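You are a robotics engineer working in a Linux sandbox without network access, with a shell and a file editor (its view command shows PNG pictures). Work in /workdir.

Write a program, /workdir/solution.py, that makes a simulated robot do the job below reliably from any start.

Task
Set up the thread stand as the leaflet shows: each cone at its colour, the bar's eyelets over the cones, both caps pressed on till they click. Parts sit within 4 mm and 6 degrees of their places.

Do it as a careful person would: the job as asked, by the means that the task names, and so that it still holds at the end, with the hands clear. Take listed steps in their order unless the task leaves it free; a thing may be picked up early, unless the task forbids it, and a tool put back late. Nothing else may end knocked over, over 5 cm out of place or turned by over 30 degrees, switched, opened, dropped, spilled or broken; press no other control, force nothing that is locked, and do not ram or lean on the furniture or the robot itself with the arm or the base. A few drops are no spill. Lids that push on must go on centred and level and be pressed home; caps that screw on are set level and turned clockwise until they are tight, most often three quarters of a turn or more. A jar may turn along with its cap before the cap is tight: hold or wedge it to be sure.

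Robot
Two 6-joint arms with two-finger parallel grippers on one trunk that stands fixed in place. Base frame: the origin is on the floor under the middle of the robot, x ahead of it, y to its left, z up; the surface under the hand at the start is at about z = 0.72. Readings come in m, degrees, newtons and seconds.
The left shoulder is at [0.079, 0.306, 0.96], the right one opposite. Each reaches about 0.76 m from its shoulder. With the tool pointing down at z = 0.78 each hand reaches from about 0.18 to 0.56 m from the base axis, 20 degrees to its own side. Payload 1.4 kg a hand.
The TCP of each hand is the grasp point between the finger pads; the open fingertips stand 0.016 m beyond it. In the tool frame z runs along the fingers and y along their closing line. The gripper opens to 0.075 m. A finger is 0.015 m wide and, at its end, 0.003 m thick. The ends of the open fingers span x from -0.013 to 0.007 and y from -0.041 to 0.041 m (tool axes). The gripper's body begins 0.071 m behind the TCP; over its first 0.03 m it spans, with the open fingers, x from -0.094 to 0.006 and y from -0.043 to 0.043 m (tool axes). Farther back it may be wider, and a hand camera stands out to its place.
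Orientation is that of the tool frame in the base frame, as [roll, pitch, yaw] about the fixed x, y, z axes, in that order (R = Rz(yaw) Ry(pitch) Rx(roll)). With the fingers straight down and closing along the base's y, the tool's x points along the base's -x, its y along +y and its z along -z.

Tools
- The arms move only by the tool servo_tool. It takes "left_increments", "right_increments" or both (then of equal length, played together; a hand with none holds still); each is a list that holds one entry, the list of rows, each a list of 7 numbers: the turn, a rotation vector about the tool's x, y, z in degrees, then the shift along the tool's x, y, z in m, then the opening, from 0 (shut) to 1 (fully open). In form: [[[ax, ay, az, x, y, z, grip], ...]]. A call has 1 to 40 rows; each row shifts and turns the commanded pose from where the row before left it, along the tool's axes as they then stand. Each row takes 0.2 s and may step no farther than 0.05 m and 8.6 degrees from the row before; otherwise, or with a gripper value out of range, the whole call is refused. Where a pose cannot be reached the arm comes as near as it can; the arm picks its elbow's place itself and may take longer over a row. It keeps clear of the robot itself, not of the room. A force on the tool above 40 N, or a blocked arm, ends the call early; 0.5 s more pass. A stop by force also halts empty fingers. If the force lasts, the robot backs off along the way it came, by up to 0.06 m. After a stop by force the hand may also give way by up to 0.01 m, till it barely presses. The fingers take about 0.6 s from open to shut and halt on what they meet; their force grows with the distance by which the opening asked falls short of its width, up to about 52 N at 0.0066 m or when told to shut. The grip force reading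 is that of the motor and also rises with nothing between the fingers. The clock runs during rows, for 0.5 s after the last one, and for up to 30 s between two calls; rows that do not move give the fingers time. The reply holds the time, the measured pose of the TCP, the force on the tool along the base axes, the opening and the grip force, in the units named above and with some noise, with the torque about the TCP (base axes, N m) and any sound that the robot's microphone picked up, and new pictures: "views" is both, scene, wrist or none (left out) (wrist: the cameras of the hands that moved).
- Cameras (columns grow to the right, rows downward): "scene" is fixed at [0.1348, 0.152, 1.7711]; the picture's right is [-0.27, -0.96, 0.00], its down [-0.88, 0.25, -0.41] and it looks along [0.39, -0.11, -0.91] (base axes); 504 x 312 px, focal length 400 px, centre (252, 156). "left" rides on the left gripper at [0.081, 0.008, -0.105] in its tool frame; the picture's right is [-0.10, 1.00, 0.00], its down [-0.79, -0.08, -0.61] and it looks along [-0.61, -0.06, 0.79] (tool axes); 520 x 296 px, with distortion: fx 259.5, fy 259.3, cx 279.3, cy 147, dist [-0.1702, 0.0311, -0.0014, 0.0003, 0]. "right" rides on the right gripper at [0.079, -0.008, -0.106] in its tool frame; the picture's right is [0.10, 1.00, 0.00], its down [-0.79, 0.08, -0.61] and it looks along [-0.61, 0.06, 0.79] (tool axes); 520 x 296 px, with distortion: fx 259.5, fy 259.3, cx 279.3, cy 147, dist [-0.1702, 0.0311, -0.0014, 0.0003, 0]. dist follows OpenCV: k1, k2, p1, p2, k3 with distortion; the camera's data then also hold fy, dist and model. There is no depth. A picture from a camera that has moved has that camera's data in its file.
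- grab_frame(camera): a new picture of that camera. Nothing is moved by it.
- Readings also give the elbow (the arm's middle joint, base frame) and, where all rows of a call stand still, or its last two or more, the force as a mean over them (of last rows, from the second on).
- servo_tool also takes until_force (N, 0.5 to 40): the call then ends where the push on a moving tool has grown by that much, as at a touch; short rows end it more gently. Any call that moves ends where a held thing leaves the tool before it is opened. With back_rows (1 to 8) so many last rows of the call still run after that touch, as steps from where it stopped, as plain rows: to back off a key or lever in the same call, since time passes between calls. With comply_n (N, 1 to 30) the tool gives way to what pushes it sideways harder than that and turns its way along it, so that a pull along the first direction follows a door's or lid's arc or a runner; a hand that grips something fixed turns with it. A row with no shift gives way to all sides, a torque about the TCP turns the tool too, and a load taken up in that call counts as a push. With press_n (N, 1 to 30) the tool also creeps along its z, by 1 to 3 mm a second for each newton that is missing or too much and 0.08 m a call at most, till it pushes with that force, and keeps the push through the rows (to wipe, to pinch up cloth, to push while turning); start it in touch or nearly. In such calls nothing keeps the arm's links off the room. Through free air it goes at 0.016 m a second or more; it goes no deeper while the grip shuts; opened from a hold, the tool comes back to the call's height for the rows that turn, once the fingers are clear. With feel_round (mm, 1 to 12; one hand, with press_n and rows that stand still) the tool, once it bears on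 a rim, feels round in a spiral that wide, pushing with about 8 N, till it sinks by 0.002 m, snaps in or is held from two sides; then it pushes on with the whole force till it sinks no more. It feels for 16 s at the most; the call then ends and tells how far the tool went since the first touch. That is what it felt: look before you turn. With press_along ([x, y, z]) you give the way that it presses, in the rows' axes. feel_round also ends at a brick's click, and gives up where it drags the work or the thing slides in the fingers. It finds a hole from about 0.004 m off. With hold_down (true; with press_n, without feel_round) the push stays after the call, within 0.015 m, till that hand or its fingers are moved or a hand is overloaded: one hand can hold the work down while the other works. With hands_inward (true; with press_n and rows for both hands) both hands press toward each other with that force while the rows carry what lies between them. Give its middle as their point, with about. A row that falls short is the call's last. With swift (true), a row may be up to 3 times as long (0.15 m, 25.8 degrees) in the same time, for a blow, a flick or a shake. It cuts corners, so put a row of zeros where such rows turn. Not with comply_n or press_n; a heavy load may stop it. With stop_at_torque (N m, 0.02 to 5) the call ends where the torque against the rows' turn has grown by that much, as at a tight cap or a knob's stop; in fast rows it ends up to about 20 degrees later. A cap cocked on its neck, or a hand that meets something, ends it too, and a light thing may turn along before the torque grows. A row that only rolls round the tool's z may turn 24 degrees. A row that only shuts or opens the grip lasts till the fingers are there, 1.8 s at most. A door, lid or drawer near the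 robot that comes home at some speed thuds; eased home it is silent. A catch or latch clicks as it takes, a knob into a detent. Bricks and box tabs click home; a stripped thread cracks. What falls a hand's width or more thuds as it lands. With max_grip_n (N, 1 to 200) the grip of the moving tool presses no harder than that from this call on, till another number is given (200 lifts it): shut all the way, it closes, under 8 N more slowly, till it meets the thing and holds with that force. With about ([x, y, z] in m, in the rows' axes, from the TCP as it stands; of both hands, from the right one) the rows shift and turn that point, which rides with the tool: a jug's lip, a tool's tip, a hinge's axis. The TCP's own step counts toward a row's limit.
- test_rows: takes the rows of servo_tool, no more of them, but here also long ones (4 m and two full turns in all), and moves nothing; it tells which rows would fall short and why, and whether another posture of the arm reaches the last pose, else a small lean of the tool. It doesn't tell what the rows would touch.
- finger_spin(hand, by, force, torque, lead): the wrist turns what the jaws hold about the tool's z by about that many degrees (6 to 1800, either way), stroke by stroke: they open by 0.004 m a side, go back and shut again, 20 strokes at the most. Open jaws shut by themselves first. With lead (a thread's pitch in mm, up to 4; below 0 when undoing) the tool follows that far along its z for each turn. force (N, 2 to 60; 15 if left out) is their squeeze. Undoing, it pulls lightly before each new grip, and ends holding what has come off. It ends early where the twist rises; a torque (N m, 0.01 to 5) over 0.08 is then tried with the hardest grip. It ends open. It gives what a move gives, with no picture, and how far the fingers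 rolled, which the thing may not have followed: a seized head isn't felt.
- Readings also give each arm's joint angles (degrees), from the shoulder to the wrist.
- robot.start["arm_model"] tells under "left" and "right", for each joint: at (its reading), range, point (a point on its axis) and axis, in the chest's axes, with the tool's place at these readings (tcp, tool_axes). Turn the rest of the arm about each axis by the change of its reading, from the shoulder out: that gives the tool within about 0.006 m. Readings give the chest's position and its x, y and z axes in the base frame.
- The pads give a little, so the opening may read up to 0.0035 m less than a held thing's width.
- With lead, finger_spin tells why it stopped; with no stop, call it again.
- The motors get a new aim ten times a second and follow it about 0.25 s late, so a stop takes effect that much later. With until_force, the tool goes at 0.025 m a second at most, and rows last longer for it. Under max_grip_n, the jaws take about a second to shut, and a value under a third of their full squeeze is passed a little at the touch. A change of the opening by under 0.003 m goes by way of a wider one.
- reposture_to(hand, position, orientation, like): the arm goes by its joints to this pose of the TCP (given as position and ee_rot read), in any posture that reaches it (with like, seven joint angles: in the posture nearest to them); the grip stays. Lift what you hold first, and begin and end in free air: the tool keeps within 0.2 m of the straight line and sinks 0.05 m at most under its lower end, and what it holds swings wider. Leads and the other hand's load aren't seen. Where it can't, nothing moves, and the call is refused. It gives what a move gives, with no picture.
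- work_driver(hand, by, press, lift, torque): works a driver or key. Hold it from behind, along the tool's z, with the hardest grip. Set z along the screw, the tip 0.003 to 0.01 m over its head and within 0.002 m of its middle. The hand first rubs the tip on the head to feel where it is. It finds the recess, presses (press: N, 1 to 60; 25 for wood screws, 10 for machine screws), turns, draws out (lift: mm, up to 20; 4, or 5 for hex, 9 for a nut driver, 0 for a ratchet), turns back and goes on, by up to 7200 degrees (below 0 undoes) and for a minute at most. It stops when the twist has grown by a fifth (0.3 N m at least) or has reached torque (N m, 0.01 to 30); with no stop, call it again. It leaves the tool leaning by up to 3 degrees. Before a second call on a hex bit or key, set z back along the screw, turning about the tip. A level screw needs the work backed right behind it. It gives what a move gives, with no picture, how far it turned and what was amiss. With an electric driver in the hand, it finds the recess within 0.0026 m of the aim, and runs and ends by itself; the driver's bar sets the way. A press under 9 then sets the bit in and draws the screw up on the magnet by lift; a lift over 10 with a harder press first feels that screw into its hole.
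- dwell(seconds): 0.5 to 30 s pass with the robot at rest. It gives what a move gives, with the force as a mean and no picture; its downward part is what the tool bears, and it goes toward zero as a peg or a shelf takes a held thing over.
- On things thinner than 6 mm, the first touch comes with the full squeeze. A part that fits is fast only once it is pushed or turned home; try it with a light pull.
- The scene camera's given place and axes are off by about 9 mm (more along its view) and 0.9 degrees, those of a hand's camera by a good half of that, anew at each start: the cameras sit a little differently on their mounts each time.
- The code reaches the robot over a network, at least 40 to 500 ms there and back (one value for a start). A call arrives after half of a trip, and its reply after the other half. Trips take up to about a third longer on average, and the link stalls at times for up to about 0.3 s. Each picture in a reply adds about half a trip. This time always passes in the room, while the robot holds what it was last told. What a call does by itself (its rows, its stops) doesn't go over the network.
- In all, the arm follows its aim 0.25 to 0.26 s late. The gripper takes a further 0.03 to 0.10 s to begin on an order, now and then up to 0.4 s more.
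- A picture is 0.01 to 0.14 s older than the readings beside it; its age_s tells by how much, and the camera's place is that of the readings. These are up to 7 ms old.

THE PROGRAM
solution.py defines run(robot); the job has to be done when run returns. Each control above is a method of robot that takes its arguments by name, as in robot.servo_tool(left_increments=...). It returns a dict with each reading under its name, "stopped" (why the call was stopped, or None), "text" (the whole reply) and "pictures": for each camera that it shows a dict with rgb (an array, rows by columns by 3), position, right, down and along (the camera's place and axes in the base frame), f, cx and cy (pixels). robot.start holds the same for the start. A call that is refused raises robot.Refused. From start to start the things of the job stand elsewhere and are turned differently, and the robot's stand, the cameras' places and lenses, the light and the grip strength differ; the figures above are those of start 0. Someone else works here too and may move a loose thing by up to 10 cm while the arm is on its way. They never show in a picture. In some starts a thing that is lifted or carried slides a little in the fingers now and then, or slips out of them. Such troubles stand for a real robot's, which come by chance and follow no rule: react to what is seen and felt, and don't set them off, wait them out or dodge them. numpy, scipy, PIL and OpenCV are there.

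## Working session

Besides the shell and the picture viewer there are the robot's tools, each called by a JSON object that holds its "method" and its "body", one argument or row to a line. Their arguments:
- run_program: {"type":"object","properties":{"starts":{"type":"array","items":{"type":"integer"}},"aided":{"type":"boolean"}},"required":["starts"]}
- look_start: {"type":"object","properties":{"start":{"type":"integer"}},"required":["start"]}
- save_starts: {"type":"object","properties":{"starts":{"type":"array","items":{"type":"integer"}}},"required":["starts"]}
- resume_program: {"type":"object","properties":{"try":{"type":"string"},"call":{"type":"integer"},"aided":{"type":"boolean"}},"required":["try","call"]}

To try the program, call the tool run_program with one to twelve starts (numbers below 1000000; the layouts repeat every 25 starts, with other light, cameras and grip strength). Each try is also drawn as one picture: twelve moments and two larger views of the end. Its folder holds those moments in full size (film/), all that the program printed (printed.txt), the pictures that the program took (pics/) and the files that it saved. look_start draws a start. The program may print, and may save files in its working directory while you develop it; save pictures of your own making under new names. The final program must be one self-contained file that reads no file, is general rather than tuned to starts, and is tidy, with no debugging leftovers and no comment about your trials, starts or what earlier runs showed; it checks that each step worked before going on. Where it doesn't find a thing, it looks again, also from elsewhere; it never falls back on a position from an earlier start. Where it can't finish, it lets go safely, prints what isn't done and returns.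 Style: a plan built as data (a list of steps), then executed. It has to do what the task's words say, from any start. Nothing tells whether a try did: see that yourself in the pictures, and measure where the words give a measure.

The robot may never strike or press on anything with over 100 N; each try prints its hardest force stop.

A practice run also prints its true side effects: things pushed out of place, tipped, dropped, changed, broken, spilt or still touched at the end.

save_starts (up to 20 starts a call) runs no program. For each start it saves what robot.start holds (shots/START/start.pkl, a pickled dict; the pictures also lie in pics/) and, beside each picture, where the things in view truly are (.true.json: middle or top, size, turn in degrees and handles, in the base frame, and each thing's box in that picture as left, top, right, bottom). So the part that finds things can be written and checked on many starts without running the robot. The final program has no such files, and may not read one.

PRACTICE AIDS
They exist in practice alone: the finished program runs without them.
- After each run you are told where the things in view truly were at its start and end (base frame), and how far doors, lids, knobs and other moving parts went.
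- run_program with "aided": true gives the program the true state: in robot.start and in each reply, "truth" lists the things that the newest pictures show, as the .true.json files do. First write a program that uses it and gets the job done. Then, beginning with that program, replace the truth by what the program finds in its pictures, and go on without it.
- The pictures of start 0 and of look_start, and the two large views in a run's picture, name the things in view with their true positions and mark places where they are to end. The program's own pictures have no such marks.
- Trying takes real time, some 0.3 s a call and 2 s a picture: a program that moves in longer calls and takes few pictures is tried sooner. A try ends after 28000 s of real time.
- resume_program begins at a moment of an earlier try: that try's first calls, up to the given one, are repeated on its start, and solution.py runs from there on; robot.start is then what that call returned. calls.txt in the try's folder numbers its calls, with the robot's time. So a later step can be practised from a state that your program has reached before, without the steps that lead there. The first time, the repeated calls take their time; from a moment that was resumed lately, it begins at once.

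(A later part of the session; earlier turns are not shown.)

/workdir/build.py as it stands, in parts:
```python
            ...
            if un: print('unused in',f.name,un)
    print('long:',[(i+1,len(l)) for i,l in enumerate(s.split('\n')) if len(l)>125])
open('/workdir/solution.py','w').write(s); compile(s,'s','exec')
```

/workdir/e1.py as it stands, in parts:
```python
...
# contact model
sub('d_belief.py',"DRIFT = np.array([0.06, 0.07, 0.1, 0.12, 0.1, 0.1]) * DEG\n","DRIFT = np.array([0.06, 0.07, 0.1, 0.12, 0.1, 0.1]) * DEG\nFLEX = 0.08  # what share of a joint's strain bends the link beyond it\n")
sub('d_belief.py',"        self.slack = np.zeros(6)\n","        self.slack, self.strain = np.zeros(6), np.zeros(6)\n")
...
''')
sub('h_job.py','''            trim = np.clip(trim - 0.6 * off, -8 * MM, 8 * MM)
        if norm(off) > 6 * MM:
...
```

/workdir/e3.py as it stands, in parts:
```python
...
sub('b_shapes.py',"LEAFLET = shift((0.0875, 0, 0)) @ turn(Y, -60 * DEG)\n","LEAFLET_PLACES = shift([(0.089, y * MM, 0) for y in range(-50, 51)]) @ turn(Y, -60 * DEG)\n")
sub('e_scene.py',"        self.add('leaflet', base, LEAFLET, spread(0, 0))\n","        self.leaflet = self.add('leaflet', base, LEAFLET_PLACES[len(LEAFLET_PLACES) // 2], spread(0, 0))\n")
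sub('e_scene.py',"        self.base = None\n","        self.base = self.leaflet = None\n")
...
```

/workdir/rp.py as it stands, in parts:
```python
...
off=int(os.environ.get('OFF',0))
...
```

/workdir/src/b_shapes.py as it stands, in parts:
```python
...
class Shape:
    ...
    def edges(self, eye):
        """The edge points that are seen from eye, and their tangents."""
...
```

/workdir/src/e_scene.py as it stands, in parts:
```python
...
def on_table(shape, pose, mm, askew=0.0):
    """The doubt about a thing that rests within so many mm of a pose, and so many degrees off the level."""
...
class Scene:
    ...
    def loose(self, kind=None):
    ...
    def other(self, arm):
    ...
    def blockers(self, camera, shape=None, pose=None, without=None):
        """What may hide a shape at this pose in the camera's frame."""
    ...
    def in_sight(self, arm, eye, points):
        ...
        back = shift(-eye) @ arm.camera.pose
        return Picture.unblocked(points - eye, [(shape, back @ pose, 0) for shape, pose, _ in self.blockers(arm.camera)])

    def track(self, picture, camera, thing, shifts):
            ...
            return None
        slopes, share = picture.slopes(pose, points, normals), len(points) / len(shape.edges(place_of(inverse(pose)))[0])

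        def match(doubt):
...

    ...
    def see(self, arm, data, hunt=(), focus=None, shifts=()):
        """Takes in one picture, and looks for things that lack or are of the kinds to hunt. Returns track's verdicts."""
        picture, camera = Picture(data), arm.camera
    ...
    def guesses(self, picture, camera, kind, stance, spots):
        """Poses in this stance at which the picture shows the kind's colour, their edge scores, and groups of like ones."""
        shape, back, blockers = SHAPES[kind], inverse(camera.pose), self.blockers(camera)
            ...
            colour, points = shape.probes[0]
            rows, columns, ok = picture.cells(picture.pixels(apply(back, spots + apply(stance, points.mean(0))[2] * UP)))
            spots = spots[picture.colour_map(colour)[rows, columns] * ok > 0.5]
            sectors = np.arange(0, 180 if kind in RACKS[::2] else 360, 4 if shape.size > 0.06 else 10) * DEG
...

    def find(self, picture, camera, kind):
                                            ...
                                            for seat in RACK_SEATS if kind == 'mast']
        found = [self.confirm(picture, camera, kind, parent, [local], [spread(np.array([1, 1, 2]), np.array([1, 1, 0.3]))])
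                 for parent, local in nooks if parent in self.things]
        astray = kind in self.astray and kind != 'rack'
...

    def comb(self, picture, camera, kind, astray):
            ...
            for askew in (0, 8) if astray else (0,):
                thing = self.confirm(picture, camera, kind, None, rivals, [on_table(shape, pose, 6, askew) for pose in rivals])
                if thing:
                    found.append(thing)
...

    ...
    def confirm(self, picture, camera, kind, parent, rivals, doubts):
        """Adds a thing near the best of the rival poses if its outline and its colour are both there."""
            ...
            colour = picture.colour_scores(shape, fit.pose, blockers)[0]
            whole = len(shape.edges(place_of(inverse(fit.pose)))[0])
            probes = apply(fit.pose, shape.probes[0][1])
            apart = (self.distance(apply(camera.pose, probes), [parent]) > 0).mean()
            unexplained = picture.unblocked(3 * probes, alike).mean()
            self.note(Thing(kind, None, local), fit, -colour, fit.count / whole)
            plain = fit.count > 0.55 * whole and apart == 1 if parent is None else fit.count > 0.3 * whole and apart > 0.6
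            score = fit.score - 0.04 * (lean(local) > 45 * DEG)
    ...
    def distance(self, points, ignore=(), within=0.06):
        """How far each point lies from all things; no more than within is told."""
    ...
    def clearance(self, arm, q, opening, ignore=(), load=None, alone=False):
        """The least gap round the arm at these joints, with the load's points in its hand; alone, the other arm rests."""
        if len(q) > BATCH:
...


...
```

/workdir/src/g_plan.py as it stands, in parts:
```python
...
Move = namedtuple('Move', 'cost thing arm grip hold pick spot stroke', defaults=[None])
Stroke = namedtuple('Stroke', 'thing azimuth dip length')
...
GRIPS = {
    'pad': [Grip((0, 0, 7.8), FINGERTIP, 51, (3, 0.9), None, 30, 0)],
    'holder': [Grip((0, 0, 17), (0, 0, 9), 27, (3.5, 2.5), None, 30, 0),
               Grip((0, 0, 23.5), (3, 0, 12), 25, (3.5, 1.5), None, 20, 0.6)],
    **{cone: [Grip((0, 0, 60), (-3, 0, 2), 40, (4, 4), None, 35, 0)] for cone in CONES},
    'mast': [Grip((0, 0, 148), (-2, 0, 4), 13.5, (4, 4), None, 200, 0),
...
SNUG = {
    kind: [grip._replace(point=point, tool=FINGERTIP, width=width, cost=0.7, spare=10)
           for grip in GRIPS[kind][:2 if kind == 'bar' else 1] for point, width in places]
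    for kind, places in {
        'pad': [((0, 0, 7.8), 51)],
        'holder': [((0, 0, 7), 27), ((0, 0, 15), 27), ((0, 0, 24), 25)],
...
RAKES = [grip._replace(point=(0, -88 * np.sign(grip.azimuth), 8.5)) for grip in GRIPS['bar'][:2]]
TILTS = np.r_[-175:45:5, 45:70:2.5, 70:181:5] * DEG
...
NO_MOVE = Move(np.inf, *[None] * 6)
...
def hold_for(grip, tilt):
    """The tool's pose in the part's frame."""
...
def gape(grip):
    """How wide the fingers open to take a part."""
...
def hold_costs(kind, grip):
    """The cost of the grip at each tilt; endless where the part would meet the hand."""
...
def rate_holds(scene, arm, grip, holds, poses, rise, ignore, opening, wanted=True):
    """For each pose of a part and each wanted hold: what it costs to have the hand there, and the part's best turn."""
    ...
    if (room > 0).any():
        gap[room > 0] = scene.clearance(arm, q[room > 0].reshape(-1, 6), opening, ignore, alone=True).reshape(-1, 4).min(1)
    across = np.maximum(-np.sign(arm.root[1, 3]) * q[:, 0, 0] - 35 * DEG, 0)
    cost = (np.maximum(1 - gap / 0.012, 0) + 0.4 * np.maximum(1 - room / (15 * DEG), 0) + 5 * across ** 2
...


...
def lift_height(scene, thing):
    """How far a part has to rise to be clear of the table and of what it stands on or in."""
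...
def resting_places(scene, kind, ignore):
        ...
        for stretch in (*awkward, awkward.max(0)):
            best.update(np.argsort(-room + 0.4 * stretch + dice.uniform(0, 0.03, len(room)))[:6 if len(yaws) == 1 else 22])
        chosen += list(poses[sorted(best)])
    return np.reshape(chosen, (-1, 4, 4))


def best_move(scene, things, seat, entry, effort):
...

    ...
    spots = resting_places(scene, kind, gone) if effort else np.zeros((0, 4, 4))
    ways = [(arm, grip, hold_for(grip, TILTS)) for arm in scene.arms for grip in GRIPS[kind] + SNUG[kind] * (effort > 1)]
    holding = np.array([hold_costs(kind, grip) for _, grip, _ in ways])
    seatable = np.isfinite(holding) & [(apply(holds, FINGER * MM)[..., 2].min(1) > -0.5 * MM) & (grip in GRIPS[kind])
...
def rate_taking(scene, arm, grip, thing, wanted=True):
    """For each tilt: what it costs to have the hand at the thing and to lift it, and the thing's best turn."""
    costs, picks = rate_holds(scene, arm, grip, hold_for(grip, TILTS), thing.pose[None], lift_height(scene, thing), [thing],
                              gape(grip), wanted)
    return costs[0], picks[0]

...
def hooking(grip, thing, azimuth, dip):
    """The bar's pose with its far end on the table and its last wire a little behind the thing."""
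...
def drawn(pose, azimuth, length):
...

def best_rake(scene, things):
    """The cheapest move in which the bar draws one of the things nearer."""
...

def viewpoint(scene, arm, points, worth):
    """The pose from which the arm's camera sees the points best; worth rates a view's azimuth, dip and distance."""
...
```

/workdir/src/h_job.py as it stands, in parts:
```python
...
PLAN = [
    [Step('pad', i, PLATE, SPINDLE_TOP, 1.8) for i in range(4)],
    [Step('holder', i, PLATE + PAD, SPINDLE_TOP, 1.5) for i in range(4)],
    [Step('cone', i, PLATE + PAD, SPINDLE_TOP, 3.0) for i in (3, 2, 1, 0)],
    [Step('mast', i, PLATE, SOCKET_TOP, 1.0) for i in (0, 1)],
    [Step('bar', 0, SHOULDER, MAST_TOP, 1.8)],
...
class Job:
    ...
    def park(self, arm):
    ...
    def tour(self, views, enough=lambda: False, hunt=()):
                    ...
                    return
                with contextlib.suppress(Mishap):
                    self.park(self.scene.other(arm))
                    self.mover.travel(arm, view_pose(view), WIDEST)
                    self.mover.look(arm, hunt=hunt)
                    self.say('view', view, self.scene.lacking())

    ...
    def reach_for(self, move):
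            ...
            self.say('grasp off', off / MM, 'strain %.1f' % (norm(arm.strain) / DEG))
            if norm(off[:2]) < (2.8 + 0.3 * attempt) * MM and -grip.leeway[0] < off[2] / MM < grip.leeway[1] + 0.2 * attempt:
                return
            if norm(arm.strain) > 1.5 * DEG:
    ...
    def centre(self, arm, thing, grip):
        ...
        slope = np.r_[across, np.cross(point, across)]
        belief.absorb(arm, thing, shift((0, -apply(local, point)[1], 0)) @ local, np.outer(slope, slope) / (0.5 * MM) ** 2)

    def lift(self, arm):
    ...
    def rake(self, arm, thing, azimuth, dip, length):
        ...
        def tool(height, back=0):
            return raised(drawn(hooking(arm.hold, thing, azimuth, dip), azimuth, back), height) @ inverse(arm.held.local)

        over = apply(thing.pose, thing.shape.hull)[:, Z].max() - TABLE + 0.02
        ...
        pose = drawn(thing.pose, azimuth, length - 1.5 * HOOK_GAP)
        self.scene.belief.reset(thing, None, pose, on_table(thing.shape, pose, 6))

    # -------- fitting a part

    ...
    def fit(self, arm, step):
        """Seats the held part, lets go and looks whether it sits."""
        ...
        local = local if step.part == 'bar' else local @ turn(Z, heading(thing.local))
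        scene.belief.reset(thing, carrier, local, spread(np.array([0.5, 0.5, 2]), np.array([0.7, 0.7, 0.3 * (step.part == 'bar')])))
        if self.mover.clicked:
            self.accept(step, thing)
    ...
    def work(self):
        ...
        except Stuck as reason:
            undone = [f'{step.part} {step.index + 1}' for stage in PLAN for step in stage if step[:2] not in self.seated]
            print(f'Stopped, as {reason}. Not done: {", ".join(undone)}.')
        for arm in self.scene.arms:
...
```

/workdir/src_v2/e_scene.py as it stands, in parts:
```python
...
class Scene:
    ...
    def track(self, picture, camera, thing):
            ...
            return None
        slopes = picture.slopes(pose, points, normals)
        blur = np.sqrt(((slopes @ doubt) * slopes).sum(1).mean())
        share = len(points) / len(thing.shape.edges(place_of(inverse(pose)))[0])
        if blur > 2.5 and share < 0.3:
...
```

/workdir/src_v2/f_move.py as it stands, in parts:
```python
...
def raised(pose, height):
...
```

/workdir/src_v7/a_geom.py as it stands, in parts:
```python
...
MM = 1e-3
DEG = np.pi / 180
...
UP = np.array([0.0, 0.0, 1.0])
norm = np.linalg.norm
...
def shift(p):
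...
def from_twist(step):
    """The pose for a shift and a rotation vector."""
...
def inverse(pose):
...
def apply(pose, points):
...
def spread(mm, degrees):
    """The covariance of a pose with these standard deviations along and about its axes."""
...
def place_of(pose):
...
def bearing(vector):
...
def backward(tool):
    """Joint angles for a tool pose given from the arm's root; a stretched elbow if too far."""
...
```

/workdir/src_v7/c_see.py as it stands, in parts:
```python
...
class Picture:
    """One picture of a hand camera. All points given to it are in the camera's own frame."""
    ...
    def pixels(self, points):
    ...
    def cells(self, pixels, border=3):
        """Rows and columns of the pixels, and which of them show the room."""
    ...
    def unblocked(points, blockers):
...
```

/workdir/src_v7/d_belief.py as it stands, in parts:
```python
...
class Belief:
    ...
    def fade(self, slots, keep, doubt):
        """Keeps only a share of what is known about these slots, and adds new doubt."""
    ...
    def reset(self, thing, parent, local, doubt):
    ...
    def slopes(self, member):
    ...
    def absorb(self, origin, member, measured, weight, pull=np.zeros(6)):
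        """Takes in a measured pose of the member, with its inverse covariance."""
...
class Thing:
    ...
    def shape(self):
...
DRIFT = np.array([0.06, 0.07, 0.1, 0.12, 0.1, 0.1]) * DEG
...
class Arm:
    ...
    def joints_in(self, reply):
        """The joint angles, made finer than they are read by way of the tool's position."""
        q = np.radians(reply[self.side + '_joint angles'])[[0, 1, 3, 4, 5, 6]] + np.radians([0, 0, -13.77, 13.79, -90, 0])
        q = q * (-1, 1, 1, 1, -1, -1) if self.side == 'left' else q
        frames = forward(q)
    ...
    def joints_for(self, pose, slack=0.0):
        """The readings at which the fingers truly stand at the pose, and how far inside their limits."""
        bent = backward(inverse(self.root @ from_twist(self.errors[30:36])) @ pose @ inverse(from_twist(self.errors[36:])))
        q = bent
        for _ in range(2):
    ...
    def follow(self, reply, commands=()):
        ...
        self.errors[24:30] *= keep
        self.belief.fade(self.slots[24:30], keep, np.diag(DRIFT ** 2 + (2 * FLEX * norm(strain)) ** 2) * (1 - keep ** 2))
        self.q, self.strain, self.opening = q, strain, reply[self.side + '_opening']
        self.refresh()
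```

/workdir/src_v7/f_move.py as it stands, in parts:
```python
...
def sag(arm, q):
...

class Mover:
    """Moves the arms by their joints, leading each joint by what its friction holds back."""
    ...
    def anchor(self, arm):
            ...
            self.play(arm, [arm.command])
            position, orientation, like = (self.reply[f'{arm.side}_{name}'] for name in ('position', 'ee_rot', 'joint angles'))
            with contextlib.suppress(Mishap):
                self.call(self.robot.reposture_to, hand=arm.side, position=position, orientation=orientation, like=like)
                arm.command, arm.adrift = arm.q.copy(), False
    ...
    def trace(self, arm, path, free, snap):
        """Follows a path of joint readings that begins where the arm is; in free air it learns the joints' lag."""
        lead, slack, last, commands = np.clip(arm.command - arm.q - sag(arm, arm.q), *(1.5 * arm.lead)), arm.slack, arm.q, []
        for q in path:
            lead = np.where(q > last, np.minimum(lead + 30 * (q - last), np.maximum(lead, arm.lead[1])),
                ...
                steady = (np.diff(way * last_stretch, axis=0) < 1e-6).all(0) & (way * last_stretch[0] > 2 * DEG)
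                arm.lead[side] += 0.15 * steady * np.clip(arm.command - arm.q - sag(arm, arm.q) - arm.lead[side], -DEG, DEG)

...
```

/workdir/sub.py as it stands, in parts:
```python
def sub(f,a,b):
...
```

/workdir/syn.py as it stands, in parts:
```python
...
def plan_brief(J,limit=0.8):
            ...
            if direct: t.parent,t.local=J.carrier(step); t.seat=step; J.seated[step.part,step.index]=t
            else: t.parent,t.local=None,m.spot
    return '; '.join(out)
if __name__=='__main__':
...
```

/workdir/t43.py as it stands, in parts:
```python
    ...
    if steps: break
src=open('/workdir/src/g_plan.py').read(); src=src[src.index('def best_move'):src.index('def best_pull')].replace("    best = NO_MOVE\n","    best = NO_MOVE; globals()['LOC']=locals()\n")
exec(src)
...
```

```bash
cd /workdir; cat > e4.py <<'E'
from sub import sub
sub('d_belief.py',"""        q = np.radians(reply[self.side + '_joint angles'])[[0, 1, 3, 4, 5, 6]] + np.radians([0, 0, -13.77, 13.79, -90, 0])
""","""        q = np.radians(reply[self.side + '_joint angles'])[[0, 1, 3, 4, 5, 6]] + JOINT_ZEROS
""")
sub('d_belief.py',"USUAL = ","JOINT_ZEROS = np.array([0, 0, -13.77, 13.79, -90, 0]) * DEG\nUSUAL = ")
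sub('d_belief.py',"""        bent = backward(inverse(self.root @ from_twist(self.errors[30:36])) @ pose @ inverse(from_twist(self.errors[36:])))
""","""        root, fingers = self.root @ from_twist(self.errors[30:36]), from_twist(self.errors[36:])
        bent = backward(inverse(root) @ pose @ inverse(fingers))
""")
sub('d_belief.py',"""        self.belief.fade(self.slots[24:30], keep, np.diag(DRIFT ** 2 + (2 * FLEX * norm(strain)) ** 2) * (1 - keep ** 2))
""","""        drift = np.diag(DRIFT ** 2 + (2 * FLEX * norm(strain)) ** 2)
        self.belief.fade(self.slots[24:30], keep, drift * (1 - keep ** 2))
""")
sub('e_scene.py',"""        return Picture.unblocked(points - eye, [(shape, back @ pose, 0) for shape, pose, _ in self.blockers(arm.camera)])
""","""        blockers = [(shape, back @ pose, 0) for shape, pose, _ in self.blockers(arm.camera)]
        return Picture.unblocked(points - eye, blockers)
""")
sub('e_scene.py',"""        slopes, share = picture.slopes(pose, points, normals), len(points) / len(shape.edges(place_of(inverse(pose)))[0])
""","""        slopes = picture.slopes(pose, points, normals)
        share = len(points) / len(shape.edges(place_of(inverse(pose)))[0])
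""")
sub('e_scene.py',"Takes in one picture, and looks for things that lack or are of the kinds to hunt. Returns track's verdicts.","Takes in a picture, and looks for things that lack or are of the kinds to hunt. Gives track's verdicts.")
sub('e_scene.py',"Poses in this stance at which the picture shows the kind's colour, their edge scores, and groups of like ones.","Poses in this stance at which the picture shows the kind's colour, their edge scores, and their groups.")
sub('e_scene.py',"""            rows, columns, ok = picture.cells(picture.pixels(apply(back, spots + apply(stance, points.mean(0))[2] * UP)))
""","""            painted = spots + apply(stance, points.mean(0))[2] * UP
            rows, columns, ok = picture.cells(picture.pixels(apply(back, painted)))
""")
sub('e_scene.py',"""        found = [self.confirm(picture, camera, kind, parent, [local], [spread(np.array([1, 1, 2]), np.array([1, 1, 0.3]))])
""","""        doubt = spread(np.array([1, 1, 2]), np.array([1, 1, 0.3]))
        found = [self.confirm(picture, camera, kind, parent, [local], [doubt])
""")
sub('e_scene.py',"""                thing = self.confirm(picture, camera, kind, None, rivals, [on_table(shape, pose, 6, askew) for pose in rivals])
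""","""                doubts = [on_table(shape, pose, 6, askew) for pose in rivals]
                thing = self.confirm(picture, camera, kind, None, rivals, doubts)
""")
sub('e_scene.py',"""            whole = len(shape.edges(place_of(inverse(fit.pose)))[0])
""","""            share = fit.count / max(1, len(shape.edges(place_of(inverse(fit.pose)))[0]))
""")
sub('e_scene.py',"-colour, fit.count / whole)","-colour, share)")
sub('e_scene.py',"plain = fit.count > 0.55 * whole and apart == 1 if parent is None else fit.count > 0.3 * whole and apart > 0.6","plain = share > 0.55 and apart == 1 if parent is None else share > 0.3 and apart > 0.6")
sub('e_scene.py',"The least gap round the arm at these joints, with the load's points in its hand; alone, the other arm rests.","The least gap round the arm at these joints, with the load in its hand; alone, the other arm is at rest.")
sub('f_move.py',"""            position, orientation, like = (self.reply[f'{arm.side}_{name}'] for name in ('position', 'ee_rot', 'joint angles'))
""","""            position, orientation, like = (self.reply[f'{arm.side}_{name}']
                                           for name in ('position', 'ee_rot', 'joint angles'))
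""")
sub('f_move.py',"""        lead, slack, last, commands = np.clip(arm.command - arm.q - sag(arm, arm.q), *(1.5 * arm.lead)), arm.slack, arm.q, []
""","""        lead, slack, last, commands = np.clip(trailing(arm), *(1.5 * arm.lead)), arm.slack, arm.q, []
""")
sub('f_move.py',"np.clip(arm.command - arm.q - sag(arm, arm.q) - arm.lead[side], -DEG, DEG)","np.clip(trailing(arm) - arm.lead[side], -DEG, DEG)")
sub('f_move.py',"class Mover:",'''def trailing(arm):
    """How far the joints trail their command, beyond their sag."""
    return arm.command - arm.q - sag(arm, arm.q)


class Mover:''')
sub('g_plan.py',"""        gap[room > 0] = scene.clearance(arm, q[room > 0].reshape(-1, 6), opening, ignore, alone=True).reshape(-1, 4).min(1)
""","""        gaps = scene.clearance(arm, q[room > 0].reshape(-1, 6), opening, ignore, alone=True)
        gap[room > 0] = gaps.reshape(-1, 4).min(1)
""")
sub('g_plan.py',"""            best.update(np.argsort(-room + 0.4 * stretch + dice.uniform(0, 0.03, len(room)))[:6 if len(yaws) == 1 else 22])
""","""            order = np.argsort(-room + 0.4 * stretch + dice.uniform(0, 0.03, len(room)))
            best.update(order[:6 if len(yaws) == 1 else 22])
""")
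sub('g_plan.py',"""    ways = [(arm, grip, hold_for(grip, TILTS)) for arm in scene.arms for grip in GRIPS[kind] + SNUG[kind] * (effort > 1)]
""","""    grips = GRIPS[kind] + SNUG[kind] * (effort > 1)
    ways = [(arm, grip, hold_for(grip, TILTS)) for arm in scene.arms for grip in grips]
""")
sub('g_plan.py',"""    costs, picks = rate_holds(scene, arm, grip, hold_for(grip, TILTS), thing.pose[None], lift_height(scene, thing), [thing],
                              gape(grip), wanted)
""","""    costs, picks = rate_holds(scene, arm, grip, hold_for(grip, TILTS), thing.pose[None], lift_height(scene, thing),
                              [thing], gape(grip), wanted)
""")
s=open('src/g_plan.py').read(); a=s.index("def best_rake("); b=s.index("def viewpoint(")
s=s[:a]+'''def rate_stroke(scene, bar, grip, thing, azimuth, dip):
    """What the room round the bar and the thing costs at the best length of a stroke, and that length."""
    lengths = np.arange(11) * 0.01
    swept = [apply(drawn(pose, azimuth, lengths), part.shape.hull)
             for part, pose in ((bar, hooking(grip, thing, azimuth, dip)), (thing, thing.pose))]
    gaps = scene.distance(np.concatenate(swept, 1), [bar, thing]).min(1)
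    least = np.minimum.accumulate(gaps)
    costs = np.maximum(1 - least / 0.012, 0) + np.maximum(1 - gaps / 0.025, 0) - 15 * lengths
    costs[(least < 2 * MM) | (lengths < 0.035)] = np.inf
    return costs.min(), lengths[costs.argmin()]


def best_rake(scene, things):
    """The cheapest move in which the bar draws one of the things nearer."""
    best = NO_MOVE
    for thing, bar, arm, grip in itertools.product(things, scene.loose('bar'), scene.arms, RAKES):
        holds = hold_for(grip, TILTS)
        taking = hold_costs('bar', grip) + rate_taking(scene, arm, grip, bar)[0] + thing.tries
        for swerve, dip in itertools.product(np.arange(-40, 41, 10) * DEG, (18 * DEG, 8 * DEG)):
            azimuth = bearing(thing.middle - place_of(arm.root)) + swerve
            cost, length = rate_stroke(scene, bar, grip, thing, azimuth, dip)
            ends = drawn(hooking(grip, thing, azimuth, dip), azimuth, np.array([0, length]))
            costs = taking + cost + 0.7 * swerve ** 2
            costs += rate_holds(scene, arm, grip, holds, ends, 0.05, [bar], gape(grip), np.isfinite(costs))[0].sum(0)
            k = costs.argmin()
            if costs[k] < best.cost:
                best = Move(costs[k], bar, arm, grip, holds[k], bar.pose, bar.pose, Stroke(thing, azimuth, dip, length))
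    return best


'''+s[b:]
open('src/g_plan.py','w').write(s)
sub('h_job.py',"""            with contextlib.suppress(Mishap):
                self.park(self.scene.other(arm))
                pose = viewpoint(self.scene, arm, points, lambda azimuth, dip, away:
                                 np.cos(dip - 55 * DEG) * (1.5 + np.cos(azimuth - facing)) / (abs(away - distance) + 0.25))
""","""            with contextlib.suppress(Mishap):
                self.park(self.scene.other(arm))
                pose = viewpoint(self.scene, arm, points, lambda azimuth, dip, away: np.cos(dip - 55 * DEG)
                                 * (1.5 + np.cos(azimuth - facing)) / (abs(away - distance) + 0.25))
""")
sub('h_job.py',"""            if norm(off[:2]) < (2.8 + 0.3 * attempt) * MM and -grip.leeway[0] < off[2] / MM < grip.leeway[1] + 0.2 * attempt:
""","""            level = -grip.leeway[0] < off[2] / MM < grip.leeway[1] + 0.2 * attempt
            if level and norm(off[:2]) < (2.8 + 0.3 * attempt) * MM:
""")
sub('h_job.py',"""        belief.absorb(arm, thing, shift((0, -apply(local, point)[1], 0)) @ local, np.outer(slope, slope) / (0.5 * MM) ** 2)
""","""        centred = shift((0, -apply(local, point)[1], 0)) @ local
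        belief.absorb(arm, thing, centred, np.outer(slope, slope) / (0.5 * MM) ** 2)
""")
sub('h_job.py',"""            return raised(drawn(hooking(arm.hold, thing, azimuth, dip), azimuth, back), height) @ inverse(arm.held.local)
""","""            hook = hooking(arm.hold, thing, azimuth, dip)
            return raised(drawn(hook, azimuth, back), height) @ inverse(arm.held.local)
""")
sub('h_job.py',"""        scene.belief.reset(thing, carrier, local, spread(np.array([0.5, 0.5, 2]), np.array([0.7, 0.7, 0.3 * (step.part == 'bar')])))
""","""        doubt = spread(np.array([0.5, 0.5, 2]), np.array([0.7, 0.7, 0.3 * (step.part == 'bar')]))
        scene.belief.reset(thing, carrier, local, doubt)
""")
sub('h_job.py',"""            undone = [f'{step.part} {step.index + 1}' for stage in PLAN for step in stage if step[:2] not in self.seated]
""","""            undone = [f'{step.part} {step.index + 1}' for step in itertools.chain(*PLAN) if step[:2] not in self.seated]
""")
sub('h_job.py',"""        self.scene.belief.reset(thing, None, pose, on_table(thing.shape, pose, 6))
""","""        self.scene.belief.reset(thing, None, pose, on_table(thing.shape, pose, 6))
        thing.tries = 0
""")
E
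python e4.py; sed -i 's/ + rate_taking(scene, arm, grip, bar)\[0\] + thing.tries/ + rate_taking(scene, arm, grip, bar)[0]/' src/g_plan.py; sed -i 's/len(l)>125/len(l)>120/' build.py; python build.py final; (timeout 500 python syn.py 0 9 19 0 > v/r9.txt 2>&1 & timeout 500 python t42.py 025_start109 136; python rp.py 2>&1 | head -0; wait); cat v/r9.txt
```

```text
used once: ['run']
long: []
holder [ 232.43 -424.63   14.3 ] [ 0. -0.  1.] 19 0
('holder', 3) -0.44 Grip(point=(0, np.int64(-88), 8.5), tool=(1, 0, 11), width=22, leeway=(3, 1.5), azimuth=90, force=200, cost=0, spare=20) 57s
right tilt 29.99999999999999 tool z [ 0.    0.5  -0.87] y [-1.  0. -0.] (array([0.46, 0.07, 0.72]), np.float64(0.09395174234186238))
peak MB 326
-4.4247663702049325 0.1 [[-0.05  0.99  0.15  0.69]
 [-0.98 -0.08  0.16 -0.39]
 [ 0.17 -0.14  0.98  0.74]
 [ 0.    0.    0.    1.  ]]
9 ['cap'] holder3R c-0.44 drag; holder3R c-0.44 drag; holder3R c-0.44 drag; holder3R c-0.44 drag; holder3R c-0.44 drag; holder3R c-0.44 drag; FAIL holder [array([ 233., -424.])]
19 ['cap'] pad3 c1.25 g0; bar0R c1.01 g0
0 ['cap'] 
```

```bash
cd /workdir; python - <<'E'
s=open('syn.py').read(); s=s.replace("            else: t.parent,t.local=None,m.spot\n","            elif m.stroke: k=m.stroke; k.thing.local=drawn(k.thing.pose,k.azimuth,k.length-0.015)\n            else: t.parent,t.local=None,m.spot\n"); open('syn.py','w').write(s)
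E
cp -r src src_v8; cp solution.py final_v8.py
```

```text
(no output)
```

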